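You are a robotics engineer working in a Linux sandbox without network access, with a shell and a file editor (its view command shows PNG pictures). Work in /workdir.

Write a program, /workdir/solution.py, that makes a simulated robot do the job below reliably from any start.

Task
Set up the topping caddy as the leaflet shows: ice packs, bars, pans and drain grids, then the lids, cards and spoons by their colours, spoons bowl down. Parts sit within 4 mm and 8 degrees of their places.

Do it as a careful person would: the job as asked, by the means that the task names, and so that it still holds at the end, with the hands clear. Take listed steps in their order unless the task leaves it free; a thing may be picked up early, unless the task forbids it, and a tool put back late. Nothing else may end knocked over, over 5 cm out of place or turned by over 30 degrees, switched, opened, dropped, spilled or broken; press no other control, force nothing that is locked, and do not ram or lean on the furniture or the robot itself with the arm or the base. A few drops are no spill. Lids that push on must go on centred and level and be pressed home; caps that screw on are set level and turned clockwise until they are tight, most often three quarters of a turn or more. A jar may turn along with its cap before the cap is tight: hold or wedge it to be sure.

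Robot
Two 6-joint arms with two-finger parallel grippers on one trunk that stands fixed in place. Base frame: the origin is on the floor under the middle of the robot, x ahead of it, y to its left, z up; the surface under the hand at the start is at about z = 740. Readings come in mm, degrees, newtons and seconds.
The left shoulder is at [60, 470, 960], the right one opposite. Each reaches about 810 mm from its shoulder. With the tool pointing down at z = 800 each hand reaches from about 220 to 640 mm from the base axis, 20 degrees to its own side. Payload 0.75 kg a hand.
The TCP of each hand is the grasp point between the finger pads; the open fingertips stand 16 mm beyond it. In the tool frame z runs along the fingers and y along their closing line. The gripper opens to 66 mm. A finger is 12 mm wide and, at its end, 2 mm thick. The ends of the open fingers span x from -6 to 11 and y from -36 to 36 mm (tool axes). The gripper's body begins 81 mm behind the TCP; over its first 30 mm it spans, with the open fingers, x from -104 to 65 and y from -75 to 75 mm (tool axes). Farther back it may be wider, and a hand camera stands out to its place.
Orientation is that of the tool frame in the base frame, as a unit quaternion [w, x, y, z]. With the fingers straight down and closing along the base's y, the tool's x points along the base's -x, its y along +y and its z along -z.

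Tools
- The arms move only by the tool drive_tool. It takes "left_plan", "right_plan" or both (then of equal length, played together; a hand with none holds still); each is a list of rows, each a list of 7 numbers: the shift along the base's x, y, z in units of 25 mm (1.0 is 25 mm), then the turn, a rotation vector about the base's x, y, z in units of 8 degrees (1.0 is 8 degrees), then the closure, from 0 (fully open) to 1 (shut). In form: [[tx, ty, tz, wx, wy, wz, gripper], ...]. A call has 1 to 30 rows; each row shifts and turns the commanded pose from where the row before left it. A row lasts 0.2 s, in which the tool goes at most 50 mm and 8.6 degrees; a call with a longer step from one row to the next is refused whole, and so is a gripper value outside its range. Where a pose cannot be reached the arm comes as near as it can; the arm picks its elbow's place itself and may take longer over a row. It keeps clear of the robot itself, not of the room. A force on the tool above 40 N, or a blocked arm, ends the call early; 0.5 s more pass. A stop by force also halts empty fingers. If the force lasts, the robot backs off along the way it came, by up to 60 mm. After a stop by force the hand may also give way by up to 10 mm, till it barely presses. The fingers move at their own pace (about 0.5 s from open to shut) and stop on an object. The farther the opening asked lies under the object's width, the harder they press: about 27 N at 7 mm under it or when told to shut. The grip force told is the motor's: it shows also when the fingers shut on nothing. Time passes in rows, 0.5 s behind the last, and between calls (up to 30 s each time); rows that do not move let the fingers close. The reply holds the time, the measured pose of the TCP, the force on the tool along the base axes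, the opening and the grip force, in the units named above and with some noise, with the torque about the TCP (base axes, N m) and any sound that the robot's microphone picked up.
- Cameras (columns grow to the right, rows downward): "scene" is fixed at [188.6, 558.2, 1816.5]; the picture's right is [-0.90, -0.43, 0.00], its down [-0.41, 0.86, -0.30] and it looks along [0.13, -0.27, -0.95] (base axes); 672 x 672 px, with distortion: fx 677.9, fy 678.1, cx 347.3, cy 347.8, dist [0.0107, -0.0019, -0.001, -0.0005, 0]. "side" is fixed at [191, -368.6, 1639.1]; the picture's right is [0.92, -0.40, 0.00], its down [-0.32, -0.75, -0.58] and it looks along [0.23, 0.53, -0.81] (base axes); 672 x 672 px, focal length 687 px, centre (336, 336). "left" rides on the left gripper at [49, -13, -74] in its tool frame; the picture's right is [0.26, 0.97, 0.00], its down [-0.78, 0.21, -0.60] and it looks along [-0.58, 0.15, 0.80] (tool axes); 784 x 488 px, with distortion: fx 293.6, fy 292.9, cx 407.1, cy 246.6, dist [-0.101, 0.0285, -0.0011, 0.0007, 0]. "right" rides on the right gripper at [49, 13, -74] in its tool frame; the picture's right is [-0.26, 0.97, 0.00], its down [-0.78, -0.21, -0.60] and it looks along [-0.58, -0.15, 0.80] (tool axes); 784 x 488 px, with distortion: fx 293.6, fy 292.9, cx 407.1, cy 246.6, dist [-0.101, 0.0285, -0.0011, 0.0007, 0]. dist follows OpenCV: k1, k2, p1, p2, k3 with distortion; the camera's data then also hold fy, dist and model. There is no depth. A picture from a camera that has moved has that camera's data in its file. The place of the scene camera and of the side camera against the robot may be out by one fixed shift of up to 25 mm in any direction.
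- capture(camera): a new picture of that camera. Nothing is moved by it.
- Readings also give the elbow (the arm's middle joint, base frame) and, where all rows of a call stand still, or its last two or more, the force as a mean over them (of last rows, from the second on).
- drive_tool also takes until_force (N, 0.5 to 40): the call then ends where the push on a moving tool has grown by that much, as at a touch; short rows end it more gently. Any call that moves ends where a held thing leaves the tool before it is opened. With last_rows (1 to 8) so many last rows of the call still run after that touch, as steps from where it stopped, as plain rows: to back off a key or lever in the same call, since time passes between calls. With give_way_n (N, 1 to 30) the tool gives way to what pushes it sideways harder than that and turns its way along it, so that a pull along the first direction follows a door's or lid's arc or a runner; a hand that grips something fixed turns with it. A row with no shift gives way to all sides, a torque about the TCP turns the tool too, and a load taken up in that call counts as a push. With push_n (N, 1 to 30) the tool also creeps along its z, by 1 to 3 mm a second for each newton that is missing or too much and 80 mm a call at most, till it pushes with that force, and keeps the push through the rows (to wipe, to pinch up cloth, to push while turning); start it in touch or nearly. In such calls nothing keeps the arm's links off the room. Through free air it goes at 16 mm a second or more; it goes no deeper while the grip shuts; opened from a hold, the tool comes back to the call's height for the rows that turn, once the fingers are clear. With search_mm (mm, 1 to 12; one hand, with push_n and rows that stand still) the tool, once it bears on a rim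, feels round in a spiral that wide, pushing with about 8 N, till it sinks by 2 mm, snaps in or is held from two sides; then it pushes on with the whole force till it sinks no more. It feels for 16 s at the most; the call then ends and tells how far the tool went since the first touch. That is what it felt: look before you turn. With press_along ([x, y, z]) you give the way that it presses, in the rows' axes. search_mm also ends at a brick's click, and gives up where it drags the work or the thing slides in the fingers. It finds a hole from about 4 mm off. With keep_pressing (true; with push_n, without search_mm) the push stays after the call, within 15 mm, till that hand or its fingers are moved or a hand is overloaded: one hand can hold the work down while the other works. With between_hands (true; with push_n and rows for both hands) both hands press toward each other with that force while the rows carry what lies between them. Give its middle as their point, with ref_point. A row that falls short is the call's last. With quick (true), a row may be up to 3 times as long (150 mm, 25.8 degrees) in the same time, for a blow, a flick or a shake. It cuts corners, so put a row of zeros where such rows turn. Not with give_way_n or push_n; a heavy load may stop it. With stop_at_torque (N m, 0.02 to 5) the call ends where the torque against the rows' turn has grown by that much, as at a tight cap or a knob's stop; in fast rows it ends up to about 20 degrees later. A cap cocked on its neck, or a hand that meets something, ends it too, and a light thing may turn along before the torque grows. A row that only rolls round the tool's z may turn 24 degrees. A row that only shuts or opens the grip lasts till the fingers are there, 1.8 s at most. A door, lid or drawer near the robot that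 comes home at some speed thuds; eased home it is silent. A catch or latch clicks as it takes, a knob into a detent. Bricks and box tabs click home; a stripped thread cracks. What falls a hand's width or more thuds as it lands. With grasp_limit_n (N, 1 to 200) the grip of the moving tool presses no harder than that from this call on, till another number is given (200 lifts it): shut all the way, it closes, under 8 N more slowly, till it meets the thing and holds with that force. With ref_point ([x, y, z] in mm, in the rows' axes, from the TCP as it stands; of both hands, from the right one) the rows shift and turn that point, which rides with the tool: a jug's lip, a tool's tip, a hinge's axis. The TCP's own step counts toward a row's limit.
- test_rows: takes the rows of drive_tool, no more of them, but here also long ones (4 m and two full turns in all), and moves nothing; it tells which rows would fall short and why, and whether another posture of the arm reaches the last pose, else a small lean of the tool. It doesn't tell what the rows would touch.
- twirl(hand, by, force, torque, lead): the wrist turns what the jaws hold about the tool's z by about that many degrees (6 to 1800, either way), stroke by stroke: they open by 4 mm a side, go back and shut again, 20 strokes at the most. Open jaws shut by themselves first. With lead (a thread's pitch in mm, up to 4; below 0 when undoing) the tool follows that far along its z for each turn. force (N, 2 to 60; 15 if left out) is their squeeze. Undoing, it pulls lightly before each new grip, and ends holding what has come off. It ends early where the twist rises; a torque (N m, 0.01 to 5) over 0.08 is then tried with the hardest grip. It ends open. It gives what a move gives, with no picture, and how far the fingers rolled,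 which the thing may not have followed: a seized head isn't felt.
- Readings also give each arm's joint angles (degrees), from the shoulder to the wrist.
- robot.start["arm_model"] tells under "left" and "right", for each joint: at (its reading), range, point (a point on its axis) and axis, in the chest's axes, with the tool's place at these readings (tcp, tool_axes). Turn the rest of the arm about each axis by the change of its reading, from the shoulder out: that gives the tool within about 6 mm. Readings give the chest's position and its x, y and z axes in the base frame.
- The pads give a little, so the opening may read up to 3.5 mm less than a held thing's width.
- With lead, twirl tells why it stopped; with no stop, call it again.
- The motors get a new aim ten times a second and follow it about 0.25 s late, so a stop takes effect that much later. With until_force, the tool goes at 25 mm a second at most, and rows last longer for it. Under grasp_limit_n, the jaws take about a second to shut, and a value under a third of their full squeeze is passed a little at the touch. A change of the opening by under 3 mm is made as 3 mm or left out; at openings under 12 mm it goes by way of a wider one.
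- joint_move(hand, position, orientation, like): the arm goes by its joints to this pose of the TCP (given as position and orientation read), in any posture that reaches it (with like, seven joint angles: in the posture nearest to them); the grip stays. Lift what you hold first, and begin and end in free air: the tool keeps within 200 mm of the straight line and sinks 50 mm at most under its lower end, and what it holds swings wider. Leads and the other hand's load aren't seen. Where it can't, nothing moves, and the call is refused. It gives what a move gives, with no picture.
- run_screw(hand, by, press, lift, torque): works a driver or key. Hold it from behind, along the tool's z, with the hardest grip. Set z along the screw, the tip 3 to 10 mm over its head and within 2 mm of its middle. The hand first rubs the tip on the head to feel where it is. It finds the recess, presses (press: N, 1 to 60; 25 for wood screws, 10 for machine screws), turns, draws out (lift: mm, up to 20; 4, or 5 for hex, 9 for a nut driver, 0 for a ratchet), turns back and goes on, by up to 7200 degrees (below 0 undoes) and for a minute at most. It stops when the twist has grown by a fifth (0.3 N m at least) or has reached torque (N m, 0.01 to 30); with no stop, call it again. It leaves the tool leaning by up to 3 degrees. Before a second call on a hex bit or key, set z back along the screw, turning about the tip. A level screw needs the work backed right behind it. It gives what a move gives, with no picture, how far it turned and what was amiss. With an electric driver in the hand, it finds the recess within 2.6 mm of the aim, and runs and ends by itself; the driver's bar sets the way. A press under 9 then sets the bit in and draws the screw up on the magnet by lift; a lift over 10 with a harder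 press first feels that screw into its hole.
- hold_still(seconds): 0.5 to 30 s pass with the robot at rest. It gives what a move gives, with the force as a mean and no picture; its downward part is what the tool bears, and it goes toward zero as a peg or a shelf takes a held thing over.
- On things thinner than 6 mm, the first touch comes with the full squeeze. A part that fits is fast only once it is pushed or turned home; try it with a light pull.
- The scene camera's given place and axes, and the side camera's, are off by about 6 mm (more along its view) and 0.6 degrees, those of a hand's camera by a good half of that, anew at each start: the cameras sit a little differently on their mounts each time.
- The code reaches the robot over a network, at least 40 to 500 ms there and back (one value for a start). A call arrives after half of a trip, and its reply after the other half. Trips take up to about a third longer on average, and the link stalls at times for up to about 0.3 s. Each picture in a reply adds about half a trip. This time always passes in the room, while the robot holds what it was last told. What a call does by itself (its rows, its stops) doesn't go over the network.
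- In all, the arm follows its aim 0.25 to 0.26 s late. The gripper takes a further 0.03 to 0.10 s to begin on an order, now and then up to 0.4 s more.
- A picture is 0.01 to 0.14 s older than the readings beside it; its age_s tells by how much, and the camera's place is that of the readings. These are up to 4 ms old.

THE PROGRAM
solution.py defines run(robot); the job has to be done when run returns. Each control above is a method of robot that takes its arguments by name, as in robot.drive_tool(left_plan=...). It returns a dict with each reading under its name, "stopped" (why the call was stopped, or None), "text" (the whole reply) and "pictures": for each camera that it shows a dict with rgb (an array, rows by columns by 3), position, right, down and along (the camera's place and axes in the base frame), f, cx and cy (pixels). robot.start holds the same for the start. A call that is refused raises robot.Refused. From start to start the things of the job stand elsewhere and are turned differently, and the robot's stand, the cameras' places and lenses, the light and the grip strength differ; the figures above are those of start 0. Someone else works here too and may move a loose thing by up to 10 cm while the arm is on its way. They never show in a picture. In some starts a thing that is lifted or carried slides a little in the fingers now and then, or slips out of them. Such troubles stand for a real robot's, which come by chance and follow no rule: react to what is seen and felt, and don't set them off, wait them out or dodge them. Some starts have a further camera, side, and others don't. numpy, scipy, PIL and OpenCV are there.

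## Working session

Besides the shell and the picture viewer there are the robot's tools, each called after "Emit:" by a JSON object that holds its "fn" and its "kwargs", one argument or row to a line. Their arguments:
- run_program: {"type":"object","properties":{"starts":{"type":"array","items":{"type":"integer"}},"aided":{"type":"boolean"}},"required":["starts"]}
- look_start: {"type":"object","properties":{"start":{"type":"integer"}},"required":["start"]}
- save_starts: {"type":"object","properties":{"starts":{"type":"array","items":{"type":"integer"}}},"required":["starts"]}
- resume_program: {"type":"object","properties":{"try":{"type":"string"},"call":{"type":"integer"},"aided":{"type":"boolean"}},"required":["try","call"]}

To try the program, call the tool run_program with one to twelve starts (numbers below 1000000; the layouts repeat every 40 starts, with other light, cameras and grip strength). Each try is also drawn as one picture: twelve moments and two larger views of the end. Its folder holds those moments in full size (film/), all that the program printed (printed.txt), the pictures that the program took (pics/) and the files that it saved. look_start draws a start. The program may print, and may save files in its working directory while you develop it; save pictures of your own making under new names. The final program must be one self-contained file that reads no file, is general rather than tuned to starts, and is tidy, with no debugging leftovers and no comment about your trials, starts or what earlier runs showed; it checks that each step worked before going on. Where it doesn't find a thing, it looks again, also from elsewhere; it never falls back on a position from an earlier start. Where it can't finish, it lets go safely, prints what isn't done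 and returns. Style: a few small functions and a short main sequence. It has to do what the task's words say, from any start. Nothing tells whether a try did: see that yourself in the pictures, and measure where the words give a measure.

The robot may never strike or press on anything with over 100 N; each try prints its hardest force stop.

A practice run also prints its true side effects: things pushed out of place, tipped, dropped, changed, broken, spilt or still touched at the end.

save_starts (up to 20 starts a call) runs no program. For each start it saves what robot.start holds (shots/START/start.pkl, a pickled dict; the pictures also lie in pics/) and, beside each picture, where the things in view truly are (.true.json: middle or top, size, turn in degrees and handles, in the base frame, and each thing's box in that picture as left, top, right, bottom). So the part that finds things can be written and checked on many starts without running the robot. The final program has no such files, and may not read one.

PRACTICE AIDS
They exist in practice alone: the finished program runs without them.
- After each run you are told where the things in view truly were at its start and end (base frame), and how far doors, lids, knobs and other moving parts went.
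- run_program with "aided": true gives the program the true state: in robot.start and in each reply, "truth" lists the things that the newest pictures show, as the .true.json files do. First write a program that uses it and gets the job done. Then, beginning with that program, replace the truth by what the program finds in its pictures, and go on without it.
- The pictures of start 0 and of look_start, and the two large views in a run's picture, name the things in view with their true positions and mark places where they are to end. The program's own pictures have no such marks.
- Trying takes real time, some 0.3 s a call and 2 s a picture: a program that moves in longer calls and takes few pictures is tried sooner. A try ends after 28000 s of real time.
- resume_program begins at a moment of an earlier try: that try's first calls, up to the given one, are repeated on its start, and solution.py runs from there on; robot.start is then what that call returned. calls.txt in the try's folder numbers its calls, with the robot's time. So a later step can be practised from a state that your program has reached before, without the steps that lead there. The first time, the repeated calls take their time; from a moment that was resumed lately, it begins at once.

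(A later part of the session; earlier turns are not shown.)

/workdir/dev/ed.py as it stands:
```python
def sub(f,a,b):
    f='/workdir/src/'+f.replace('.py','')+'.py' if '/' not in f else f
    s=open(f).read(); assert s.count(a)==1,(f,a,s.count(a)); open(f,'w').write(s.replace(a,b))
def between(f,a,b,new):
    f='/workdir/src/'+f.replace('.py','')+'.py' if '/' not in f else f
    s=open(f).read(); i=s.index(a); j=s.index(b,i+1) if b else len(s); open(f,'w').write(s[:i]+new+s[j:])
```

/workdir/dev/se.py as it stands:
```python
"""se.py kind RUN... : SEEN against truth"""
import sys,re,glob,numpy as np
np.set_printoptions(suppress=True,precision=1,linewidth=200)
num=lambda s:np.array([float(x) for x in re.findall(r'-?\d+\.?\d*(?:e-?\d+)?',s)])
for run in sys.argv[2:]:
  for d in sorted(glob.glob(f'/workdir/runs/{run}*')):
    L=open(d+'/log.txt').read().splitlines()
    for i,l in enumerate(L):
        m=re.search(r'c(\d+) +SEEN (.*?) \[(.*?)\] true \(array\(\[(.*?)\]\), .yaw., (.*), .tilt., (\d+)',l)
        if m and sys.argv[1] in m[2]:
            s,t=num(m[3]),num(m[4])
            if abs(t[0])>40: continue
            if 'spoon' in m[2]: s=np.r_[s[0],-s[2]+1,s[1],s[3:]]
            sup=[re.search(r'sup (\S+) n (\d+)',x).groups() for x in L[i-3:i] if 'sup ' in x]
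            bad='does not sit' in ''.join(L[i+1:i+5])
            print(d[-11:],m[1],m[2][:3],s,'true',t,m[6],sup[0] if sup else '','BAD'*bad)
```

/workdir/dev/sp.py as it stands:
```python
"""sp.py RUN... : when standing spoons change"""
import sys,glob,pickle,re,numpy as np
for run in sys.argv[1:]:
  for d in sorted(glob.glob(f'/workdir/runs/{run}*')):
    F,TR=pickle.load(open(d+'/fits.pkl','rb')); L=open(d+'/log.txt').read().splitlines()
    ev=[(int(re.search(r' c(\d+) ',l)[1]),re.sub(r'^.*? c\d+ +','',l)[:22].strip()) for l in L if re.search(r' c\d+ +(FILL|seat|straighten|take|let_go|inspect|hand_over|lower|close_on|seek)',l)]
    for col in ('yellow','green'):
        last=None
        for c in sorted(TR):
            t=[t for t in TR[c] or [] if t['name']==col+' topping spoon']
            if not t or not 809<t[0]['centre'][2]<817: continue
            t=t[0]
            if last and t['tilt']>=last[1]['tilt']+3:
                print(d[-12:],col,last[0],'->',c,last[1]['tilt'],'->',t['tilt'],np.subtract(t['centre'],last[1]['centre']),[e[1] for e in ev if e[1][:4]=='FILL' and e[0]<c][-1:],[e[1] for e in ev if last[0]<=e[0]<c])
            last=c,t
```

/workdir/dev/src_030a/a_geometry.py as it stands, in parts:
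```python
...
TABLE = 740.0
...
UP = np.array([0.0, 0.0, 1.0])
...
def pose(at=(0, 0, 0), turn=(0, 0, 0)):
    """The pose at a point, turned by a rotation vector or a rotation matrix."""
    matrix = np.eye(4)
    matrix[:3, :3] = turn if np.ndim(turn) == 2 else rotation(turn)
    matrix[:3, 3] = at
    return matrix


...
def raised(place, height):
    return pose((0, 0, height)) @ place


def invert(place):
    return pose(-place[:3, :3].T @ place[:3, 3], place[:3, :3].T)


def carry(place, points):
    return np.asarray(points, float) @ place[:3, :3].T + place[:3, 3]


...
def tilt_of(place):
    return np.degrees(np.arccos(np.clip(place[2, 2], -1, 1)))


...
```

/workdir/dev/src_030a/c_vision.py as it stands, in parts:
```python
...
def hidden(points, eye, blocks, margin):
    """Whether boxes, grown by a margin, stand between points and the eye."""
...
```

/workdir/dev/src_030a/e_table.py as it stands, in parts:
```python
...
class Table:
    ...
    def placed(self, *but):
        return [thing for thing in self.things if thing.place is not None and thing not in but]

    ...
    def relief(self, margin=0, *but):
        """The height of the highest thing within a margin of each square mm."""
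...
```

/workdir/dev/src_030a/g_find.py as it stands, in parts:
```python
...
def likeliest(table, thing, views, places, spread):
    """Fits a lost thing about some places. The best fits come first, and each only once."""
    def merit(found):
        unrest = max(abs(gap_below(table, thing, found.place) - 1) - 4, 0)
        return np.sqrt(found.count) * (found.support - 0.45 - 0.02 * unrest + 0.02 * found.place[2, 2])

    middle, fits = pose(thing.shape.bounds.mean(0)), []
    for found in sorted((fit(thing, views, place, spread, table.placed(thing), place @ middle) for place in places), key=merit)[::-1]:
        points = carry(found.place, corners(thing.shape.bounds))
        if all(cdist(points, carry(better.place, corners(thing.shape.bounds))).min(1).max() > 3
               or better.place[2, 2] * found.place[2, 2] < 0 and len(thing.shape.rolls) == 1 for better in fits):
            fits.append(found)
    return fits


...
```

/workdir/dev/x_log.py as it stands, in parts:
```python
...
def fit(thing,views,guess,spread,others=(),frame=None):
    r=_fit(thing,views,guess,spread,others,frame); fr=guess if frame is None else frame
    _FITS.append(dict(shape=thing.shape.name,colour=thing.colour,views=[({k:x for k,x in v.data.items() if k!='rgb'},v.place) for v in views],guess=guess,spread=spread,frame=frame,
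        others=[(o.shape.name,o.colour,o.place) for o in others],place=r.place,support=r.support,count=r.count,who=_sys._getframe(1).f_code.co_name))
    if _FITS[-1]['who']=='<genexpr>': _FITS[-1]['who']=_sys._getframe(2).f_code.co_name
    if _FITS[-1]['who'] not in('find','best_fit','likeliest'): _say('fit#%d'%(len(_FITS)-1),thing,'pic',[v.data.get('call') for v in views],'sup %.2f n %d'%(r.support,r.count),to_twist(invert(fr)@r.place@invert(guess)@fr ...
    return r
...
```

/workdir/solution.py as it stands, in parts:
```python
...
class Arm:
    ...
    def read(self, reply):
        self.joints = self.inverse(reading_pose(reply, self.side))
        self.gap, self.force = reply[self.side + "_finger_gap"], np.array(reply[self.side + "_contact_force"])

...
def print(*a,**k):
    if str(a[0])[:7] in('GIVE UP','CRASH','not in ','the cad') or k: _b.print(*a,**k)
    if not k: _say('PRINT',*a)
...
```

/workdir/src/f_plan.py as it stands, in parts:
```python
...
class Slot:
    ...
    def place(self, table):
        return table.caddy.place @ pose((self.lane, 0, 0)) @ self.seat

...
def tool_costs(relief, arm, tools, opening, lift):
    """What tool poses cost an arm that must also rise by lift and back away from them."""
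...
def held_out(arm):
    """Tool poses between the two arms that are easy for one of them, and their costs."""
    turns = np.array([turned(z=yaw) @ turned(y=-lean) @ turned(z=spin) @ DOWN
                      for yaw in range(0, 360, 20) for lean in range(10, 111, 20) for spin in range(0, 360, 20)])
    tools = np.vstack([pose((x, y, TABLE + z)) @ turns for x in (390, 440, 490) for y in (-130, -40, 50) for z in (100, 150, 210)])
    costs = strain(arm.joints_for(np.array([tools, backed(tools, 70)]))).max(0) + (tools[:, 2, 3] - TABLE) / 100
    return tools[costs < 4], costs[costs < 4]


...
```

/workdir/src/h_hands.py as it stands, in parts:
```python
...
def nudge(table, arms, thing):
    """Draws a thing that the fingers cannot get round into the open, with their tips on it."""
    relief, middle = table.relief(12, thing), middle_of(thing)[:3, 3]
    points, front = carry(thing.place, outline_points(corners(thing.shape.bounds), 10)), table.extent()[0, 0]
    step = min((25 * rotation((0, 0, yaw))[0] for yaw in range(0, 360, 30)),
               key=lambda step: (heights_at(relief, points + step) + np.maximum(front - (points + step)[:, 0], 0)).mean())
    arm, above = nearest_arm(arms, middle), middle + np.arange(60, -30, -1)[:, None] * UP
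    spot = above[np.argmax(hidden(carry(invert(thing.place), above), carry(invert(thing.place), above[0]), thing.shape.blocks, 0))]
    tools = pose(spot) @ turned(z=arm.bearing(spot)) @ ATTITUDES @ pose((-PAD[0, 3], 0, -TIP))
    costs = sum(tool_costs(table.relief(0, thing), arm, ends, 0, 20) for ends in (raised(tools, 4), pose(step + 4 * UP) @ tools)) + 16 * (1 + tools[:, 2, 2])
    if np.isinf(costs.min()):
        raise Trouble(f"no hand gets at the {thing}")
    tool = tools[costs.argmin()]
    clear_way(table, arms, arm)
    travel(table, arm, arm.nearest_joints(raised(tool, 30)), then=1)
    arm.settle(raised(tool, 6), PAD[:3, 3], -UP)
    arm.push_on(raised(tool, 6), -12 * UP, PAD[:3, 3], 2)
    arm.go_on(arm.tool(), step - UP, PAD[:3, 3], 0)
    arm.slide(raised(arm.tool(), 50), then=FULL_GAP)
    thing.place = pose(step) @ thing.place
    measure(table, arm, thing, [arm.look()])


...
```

```bash
cd /workdir; rm -rf dev/src_030; cp -r src dev/src_030; python dev/build.py; cat src/a_geometry.py src/b_shapes.py; python -m pyflakes solution.py 2>&1 | head; grep -n "while\|open(" solution.py | head; awk 'length>130' solution.py | wc -l
```

```text
2255 lines
"""Sets up the topping caddy: ice packs, bars, pans, drain grids, lids, cards and spoons.

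Lengths are in mm and angles in degrees. A pose is a 4 x 4 matrix, in the base frame unless
its name says otherwise. Everything is found by fitting its shape to hand-camera pictures.
"""
import functools
import itertools
from dataclasses import dataclass, field, replace

import cv2
import numpy as np
from scipy.spatial.distance import cdist

TABLE = 740.0
TRAY_FLOOR = TABLE + 4
UP = np.array([0.0, 0.0, 1.0])


# ---------------------------------------------------------------- poses

def rotation(vector):
    return cv2.Rodrigues(np.radians(np.asarray(vector, float)))[0]


def pose(at=(0, 0, 0), turn=(0, 0, 0)):
    """The pose at a point, turned by a rotation vector or a rotation matrix."""
    matrix = np.eye(4)
    matrix[:3, :3] = turn if np.ndim(turn) == 2 else rotation(turn)
    matrix[:3, 3] = at
    return matrix


def turned(x=0.0, y=0.0, z=0.0):
    return pose(turn=(x, y, z))


def raised(place, height):
    return pose((0, 0, height)) @ place


def invert(place):
    return pose(-place[:3, :3].T @ place[:3, 3], place[:3, :3].T)


def carry(place, points):
    return np.asarray(points, float) @ place[:3, :3].T + place[:3, 3]


def from_twist(vector):
    return pose(vector[:3], vector[3:])


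def to_twist(place):
    return np.r_[place[:3, 3], np.degrees(cv2.Rodrigues(place[:3, :3].copy())[0].ravel())]


def offset(origin, place):
    """Shift and turn of a pose, in the axes of another."""
    return to_twist(invert(origin) @ place)


def yaw_of(place):
    return np.degrees(np.arctan2(place[1, 0], place[0, 0]))


def tilt_of(place):
    return np.degrees(np.arccos(np.clip(place[2, 2], -1, 1)))


def squared_up(axes):
    u, _, v = np.linalg.svd(np.array(axes, float).T)
    return u @ v


def unit(vectors):
    return vectors / (np.linalg.norm(vectors, axis=-1, keepdims=True) + 1e-12)


# ---------------------------------------------------------------- shapes

def box(x, y, z):
    """A box from three spans; a single number spans that far to both sides of zero."""
    return np.array([(-s, s) if np.isscalar(s) else sorted(s) for s in (x, y, z)], float).T


def corners(block):
    return np.array(list(itertools.product(*block.T)))


def line(start, end, step=3.0):
    """Samples of a straight edge: rows of point and direction."""
    start, end = np.array(start, float), np.array(end, float)
    count = max(1, round(np.linalg.norm(end - start) / step))
    points = start + (np.arange(count)[:, None] + 0.5) / count * (end - start)
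    return np.hstack([points, np.tile(unit(end - start), (count, 1))])


def rounded(x, y, z, radius, facets=5):
    """The corner points of a level rectangle with round corners."""
    points = []
    for quarter, (sx, sy) in enumerate([(1, 1), (-1, 1), (-1, -1), (1, -1)]):
        for angle in np.radians(90 * quarter + np.linspace(0, 90, facets)):
            points.append((sx * (x - radius) + radius * np.cos(angle),
                           sy * (y - radius) + radius * np.sin(angle), z))
    return np.array(points)


def ring(x, y, z, radius=0.0, step=3.0):
    points = rounded(x, y, z, radius, 4 if radius else 1)
    return np.vstack([line(a, b, step) for a, b in zip(points, np.roll(points, -1, 0))])


def walls(outer, inner, z, at=(0, 0)):
    """The four boxes between two rectangles, each given by its half sizes."""
    sides = [box((s * inner[0], s * outer[0]), outer[1], z) for s in (-1, 1)]
    sides += [box(outer[0], (s * inner[1], s * outer[1]), z) for s in (-1, 1)]
    return [side + (*at, 0) for side in sides]


def creases(blocks, step):
    """Samples of the edges that the union of some boxes really has."""
    blocks, samples = np.array(blocks), []
    for block in blocks:
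        for a, b in itertools.combinations(corners(block), 2):
            if np.count_nonzero(a - b) != 1 or np.linalg.norm(a - b) < 5:
                continue
            edge = line(a, b, step)
            u, v = 0.2 * np.eye(3)[a == b]
            around = edge[:, None, None, :3] + np.array([u + v, u - v, v - u, -u - v])[:, None]
            filled = ((around > blocks[:, 0]) & (around < blocks[:, 1])).all(3).any(2).sum(1)
            samples.append(edge[filled % 2 == 1])
    return np.vstack(samples)


@dataclass(eq=False)
class Shape:
    """A kind of thing as it lies flat: z up, y along it, the origin under its middle."""
    name: str
    blocks: list                # boxes that fill it roughly
    edges: np.ndarray = None    # grey things are known by their edges,
    hulls: list = None          # coloured things by the outline of their convex pieces
    marks: np.ndarray = None    # the level edges, or the points in and around it, to search for
    turns: tuple = (0, 180)     # the turns about z that leave it the same,
    rolls: tuple = (0,)         # and those about y that leave its outline the same

    def __post_init__(self):
        self.blocks = np.array(self.blocks)
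        self.bounds = np.array([self.blocks[:, 0].min(0), self.blocks[:, 1].max(0)])


def in_and_around(inside, around):
    return np.vstack([np.c_[inside, np.full(len(inside), 1 / len(inside))],
                      np.c_[around, np.full(len(around), -1 / len(around))]])


LANES = {"yellow": -76.0, "green": 0.0, "red": 76.0}    # along the caddy, as on the leaflet


def caddy_shape():
    blocks = [box(122, (-108, 94), (0, 12)), *walls((122, 67.7), (108.2, 53.6), (0, 58))]
    for side in (-1, 1):
        blocks += [box((side * 108.2, side * 122), 67.7, (58, 70)),
                   box(122, (side * 63.6, side * 67.7), (58, 70))]
        blocks += [box(x, (side * 53.6, side * 67.7), (58, 70))
                   for x in ((-122, -44.8), (-31.2, 31.2), (44.8, 122))]
        blocks += [box(1.9, 43.5, (12, 15)) + (side * x, 0, 0) for x in (20.8, 79.6)]
    for x in LANES.values():
        blocks += walls((17.5, 10.5), (13.5, 6.5), (10, 70), (x, 74.1))
        blocks += walls((29, 7.5), (26.2, 2.5), (10, 26), (x, -96.1))
    edges = creases(blocks, 7)
    return Shape("caddy", blocks, edges, marks=edges[edges[:, 2] > 69.9], turns=(0,))


def tray_shape():
    blocks = [box(140, 165, (0, 4)), *walls((140, 165), (135, 160), (0, 12))]
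    edges = [ring(138.5, 163.5, 11.7, 15, 8), ring(135, 160, 11.7, 12, 8), ring(135, 160, 4.2, 12, 8)]
    return Shape("tray", blocks, np.vstack(edges), marks=ring(140, 165, 10, 15, 16))


def rails_shape():
    """The strips in a tray that the spoons and bars lie on."""
    blocks = [box((20, 130), (y - 2.5, y + 2.5), (4, 10)) for y in (37.5, 107.5)]
    blocks += [box((62, 128), (y - 2.5, y + 2.5), (4, 10)) for y in (-45.5, -125.5)]
    return Shape("rails", blocks, creases(blocks, 4))


def smooth_box(block, radius, corner):
    """The corner points of a box with rounded edges."""
    (x, y, z), middle = (block[1] - block[0]) / 2, block.mean(0)
    levels = [(radius * (1 - np.cos(a)), z - radius * (1 - np.sin(a))) for a in np.radians([0, 30, 60, 90])]
    return middle + np.vstack([rounded(x - inset, y - inset, side * height, corner - inset)
                               for inset, height in levels for side in (-1, 1)])


def ice_shape():
    blocks = [box(25, 47.5, (0, 20))]
    marks = in_and_around(ring(21, 43, 14, 0, 12)[:, :3], ring(33, 55, 14, 0, 14)[:, :3])
    return Shape("ice pack", blocks, hulls=[smooth_box(blocks[0], 4, 5.5)], marks=marks, rolls=(0, 180))


def bar_shape():
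    blocks = [box(6, 62.5, (0, 12))]
    ends = creases(blocks, 0.8)
    edges = [ends[abs(ends[:, 4]) < 0.5], *(line((x, -60, z), (x, 60, z), 4) for x in (-6, 6) for z in (0, 12))]
    marks = [line((x, -60, 12), (x, 60, 12), 6) for x in (-6, 6)] + [line((-5, y, 12), (5, y, 12), 1) for y in (-62.5, 62.5)]
    return Shape("bar", blocks, np.vstack(edges), marks=np.vstack(marks), rolls=(0, 90, 180, 270))


def pan_shape():
    blocks = [box(29.5, 51, (0, 3)), *walls((29.5, 51), (27, 48.5), (0, 39)),
              *walls((35, 57.5), (27, 48.5), (36, 39)), *walls((35, 57.5), (32.3, 54.8), (36, 50))]
    edges = [ring(35, 57.5, 50, 9), ring(32.3, 54.8, 50, 6.5), ring(27, 48.5, 39, 7),
             ring(35, 57.5, 36, 9), ring(29.5, 51, 0, 7)]
    return Shape("pan", blocks, np.vstack(edges), marks=np.vstack(edges[:3])[::3])


def grid_shape():
    blocks = [box(12, 2.5, (9, 29)), box(24.5, 46, (6, 9)), *(box((side * 21.5, side * 24.5), 46, (0, 9)) for side in (-1, 1))]
    slots, underside = (np.vstack([line((-20, y + side, z), (20, y + side, z), 5)
                                   for y in 8.6 * np.arange(-4.5, 5) for side in (-1.25, 1.25)]) for z in (9, 6))
    plate, tab, feet = ring(24.5, 46, 9), creases(blocks[:1], 3), [line((x, -46, 0), (x, 46, 0)) for x in (-24.5, 24.5)]
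    return Shape("drain grid", blocks, np.vstack([plate, slots, tab[tab[:, 2] > 10], underside, *feet]),
                 marks=np.vstack([plate[::2], slots[::3]]))


def lid_shape():
    blocks = [box(31, 53.5, (0, 8)), box(35, 57.5, (8, 11)), box(6, 20, (11, 29))]
    hulls = [np.vstack([rounded(35, 57.5, z, 7.5) for z in (8, 11)]),
             np.vstack([rounded(31, 53.5, z, 6) for z in (0, 8)]), corners(blocks[2])]
    marks = in_and_around(ring(30, 52, 10, 0, 14)[:, :3], ring(41, 63, 10, 0, 16)[:, :3])
    return Shape("lid", blocks, hulls=hulls, marks=marks)


def card_shape():
    blocks = [box(25, 1.5, (0, 40))]
    inside = [(x, 0, z) for x in np.linspace(-22, 22, 7) for z in (19, 37)]
    around = [(x, 0, z) for x in (-31, 31) for z in (19, 37)] + [(x, 0, 52) for x in (-16, 0, 16)]
    around += [(x, 0, -14) for x in (-16, 0, 16)]
    return Shape("card", blocks, hulls=[corners(blocks[0])], marks=in_and_around(inside, around), rolls=(0, 180))


def spoon_shape():
    """The bowl lies at -y with its hollow up."""
    blocks = [box(6, (-30, 62.5), (2.5, 7.5)), box(12, (-62.5, -28), (0.5, 8.5))]
    bowl = [(11.9 * size * np.cos(a), 17.4 * size * np.sin(a) - 45.1, z)
            for a in np.radians(np.arange(0, 360, 15)) for size, z in ((1, 8.3), (0.95, 4.5), (0.55, 0.5))]
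    inside = [(0, y, 6) for y in range(-20, 60, 9)] + [(x, -46, 8) for x in (-8, -8, 8, 8)]
    around = [(x, y, 6) for x in (-12, 12) for y in range(-15, 60, 14)] + [(0, 69, 6), (0, -69, 6)]
    return Shape("spoon", blocks, hulls=[smooth_box(blocks[0], 1.5, 1.6), np.array(bowl)],
                 marks=in_and_around(inside, around), turns=(0,))


CADDY, TRAY, RAILS = caddy_shape(), tray_shape(), rails_shape()
ICE, BAR, PAN, GRID = ice_shape(), bar_shape(), pan_shape(), grid_shape()
LID, CARD, SPOON = lid_shape(), card_shape(), spoon_shape()
HOLDER = Shape("card holder", [box(20, (side * 2, side * 7.5), (0, 14)) for side in (-1, 1)])


@dataclass(eq=False)
class Thing:
    shape: Shape
    colour: str = None
    place: np.ndarray = None    # None while it is held or lost
    near: np.ndarray = None     # the point where it was last known to be
    lost_at: np.ndarray = None  # its pose, while it is not seen there any more
    setbacks: int = 0           # how often a step with it has gone wrong

    def __str__(self):
        return f"{self.colour or ''} {self.shape.name}".strip()


# One finger in tool axes, with y counted from its pad.
TIP = 16.0
FINGER_EDGES = [((7.5, 0, 16), (-2.3, 0, 16)), ((-2.3, 0, 16), (-25.8, 6.4, -52)),
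                ((7.25, 2.2, 16), (19.2, 26.6, -42)), ((7.5, 0, 16), (18.7, 6.2, -42)),
                ((1.85, 1.6, -4), (-18.2, 7.2, -56)), ((1.85, 1.6, -4), (9.8, 6.25, -45))]
FINGER_PIECES = [
    np.array([(7.5, 0, 16), (-2.3, 0, 16), (7.3, 2.2, 16), (-2.3, 2.2, 16), (18.7, 6.2, -42),
              (19.2, 26.6, -42), (-25.8, 6.4, -52), (-25.8, 30, -52)]),
    np.array([(14 + 13.2 * np.cos(a), y, 13.2 * np.sin(a) - 53)
              for a in np.radians(np.arange(0, 360, 30)) for y in (7, 29)]),
    np.array([(x, y, z) for x, z in ((-28, -52), (18, -52), (22, -81), (-28, -81)) for y in (6.5, 30)])]


def both_fingers(points, gap):
    return [(np.asarray(points) + (0, gap / 2, 0)) * (1, side, 1) for side in (-1, 1)]


def fingers_shape(gap):
    edges = [line(*ends, 2) for edge in FINGER_EDGES for ends in both_fingers(edge, gap)]
    return Shape("fingers", [box(1, 1, (-100, -99))], np.vstack(edges))
python3.13: No module named pyflakes
263:    place: np.ndarray = None    # None while it is held or lost
265:    lost_at: np.ndarray = None  # its pose, while it is not seen there any more
933:        """Steps on, and again while only friction holds it back; gives how far short it stays."""
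1524:    """Learns the caddy's place and the arms' joint errors; anew if the caddy is moved meanwhile."""
1688:    """Places a thing by some views, with more views while in doubt. What is not seen is lost."""
4
```

```bash
cd /workdir; python - <<'E'
import ast,re,collections
s=open('solution.py').read(); t=ast.parse(s)
names=[n.name for n in ast.walk(t) if isinstance(n,(ast.FunctionDef,ast.ClassDef))]
for n in t.body:
    if isinstance(n,ast.Assign):
        for tg in n.targets:
            names+= [x.id for x in ast.walk(tg) if isinstance(x,ast.Name)]
c=collections.Counter(re.findall(r'\w+',s))
print('unused',[n for n in names if c[n]<2])
print('long fns',[(n.name,n.end_lineno-n.lineno) for n in ast.walk(t) if isinstance(n,ast.FunctionDef) and n.end_lineno-n.lineno>24])
E
awk 'length>125{print NR": "length}' solution.py | tr '\n' ' '
```

```text
unused ['tilt_of', '__post_init__', '__str__']
long fns [('advance', 26)]
218: 127 1091: 126 1092: 127 1112: 126 1114: 127 1416: 131 1608: 127 1778: 134 2055: 131 2057: 157 2139: 126 
```

```bash
cd /workdir/dev; grep -l tilt_of x_log.py sim.py ov.py zo.py se.py sp.py x_drop.py; python - <<'E'
from ed import *
sub('a_geometry','''def tilt_of(place):
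    return np.degrees(np.arccos(np.clip(place[2, 2], -1, 1)))


''','')
sub('h_hands','''    spot = above[np.argmax(hidden(carry(invert(thing.place), above), carry(invert(thing.place), above[0]), thing.shape.blocks, 0))]
''','''    local = carry(invert(thing.place), above)
    spot = above[np.argmax(hidden(local, local[0], thing.shape.blocks, 0))]
''')
sub('h_hands','''    costs = sum(tool_costs(table.relief(0, thing), arm, ends, 0, 20) for ends in (raised(tools, 4), pose(step + 4 * UP) @ tools)) + 16 * (1 + tools[:, 2, 2])
''','''    costs = sum(tool_costs(table.relief(0, thing), arm, pose(shift + 4 * UP) @ tools, 0, 20) for shift in (0, step))
    costs += 16 * (1 + tools[:, 2, 2])
''')
sub('g_find','''    for found in sorted((fit(thing, views, place, spread, table.placed(thing), place @ middle) for place in places), key=merit)[::-1]:
''','''    results = [fit(thing, views, place, spread, table.placed(thing), place @ middle) for place in places]
    for found in sorted(results, key=merit)[::-1]:
''')
sub('f_plan','''    tools = np.vstack([pose((x, y, TABLE + z)) @ turns for x in (390, 440, 490) for y in (-130, -40, 50) for z in (100, 150, 210)])
''','''    tools = np.vstack([pose((x, y, TABLE + z)) @ turns
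                       for x in (390, 440, 490) for y in (-130, -40, 50) for z in (100, 150, 210)])
''')
E
cd ..; python dev/build.py; cd dev; time timeout 280 python sim.py 1 2>&1 | tail -5; cd ..; python dev/build.py
```

```text
2255 lines
1 40 41 37 37 20 20 21 20 20 39 18 18 19 19 19 19 35 36 36 calls 516 68s {} {}
2255 lines
real	1m8.745s
user	1m7.935s
sys	0m0.586s
```

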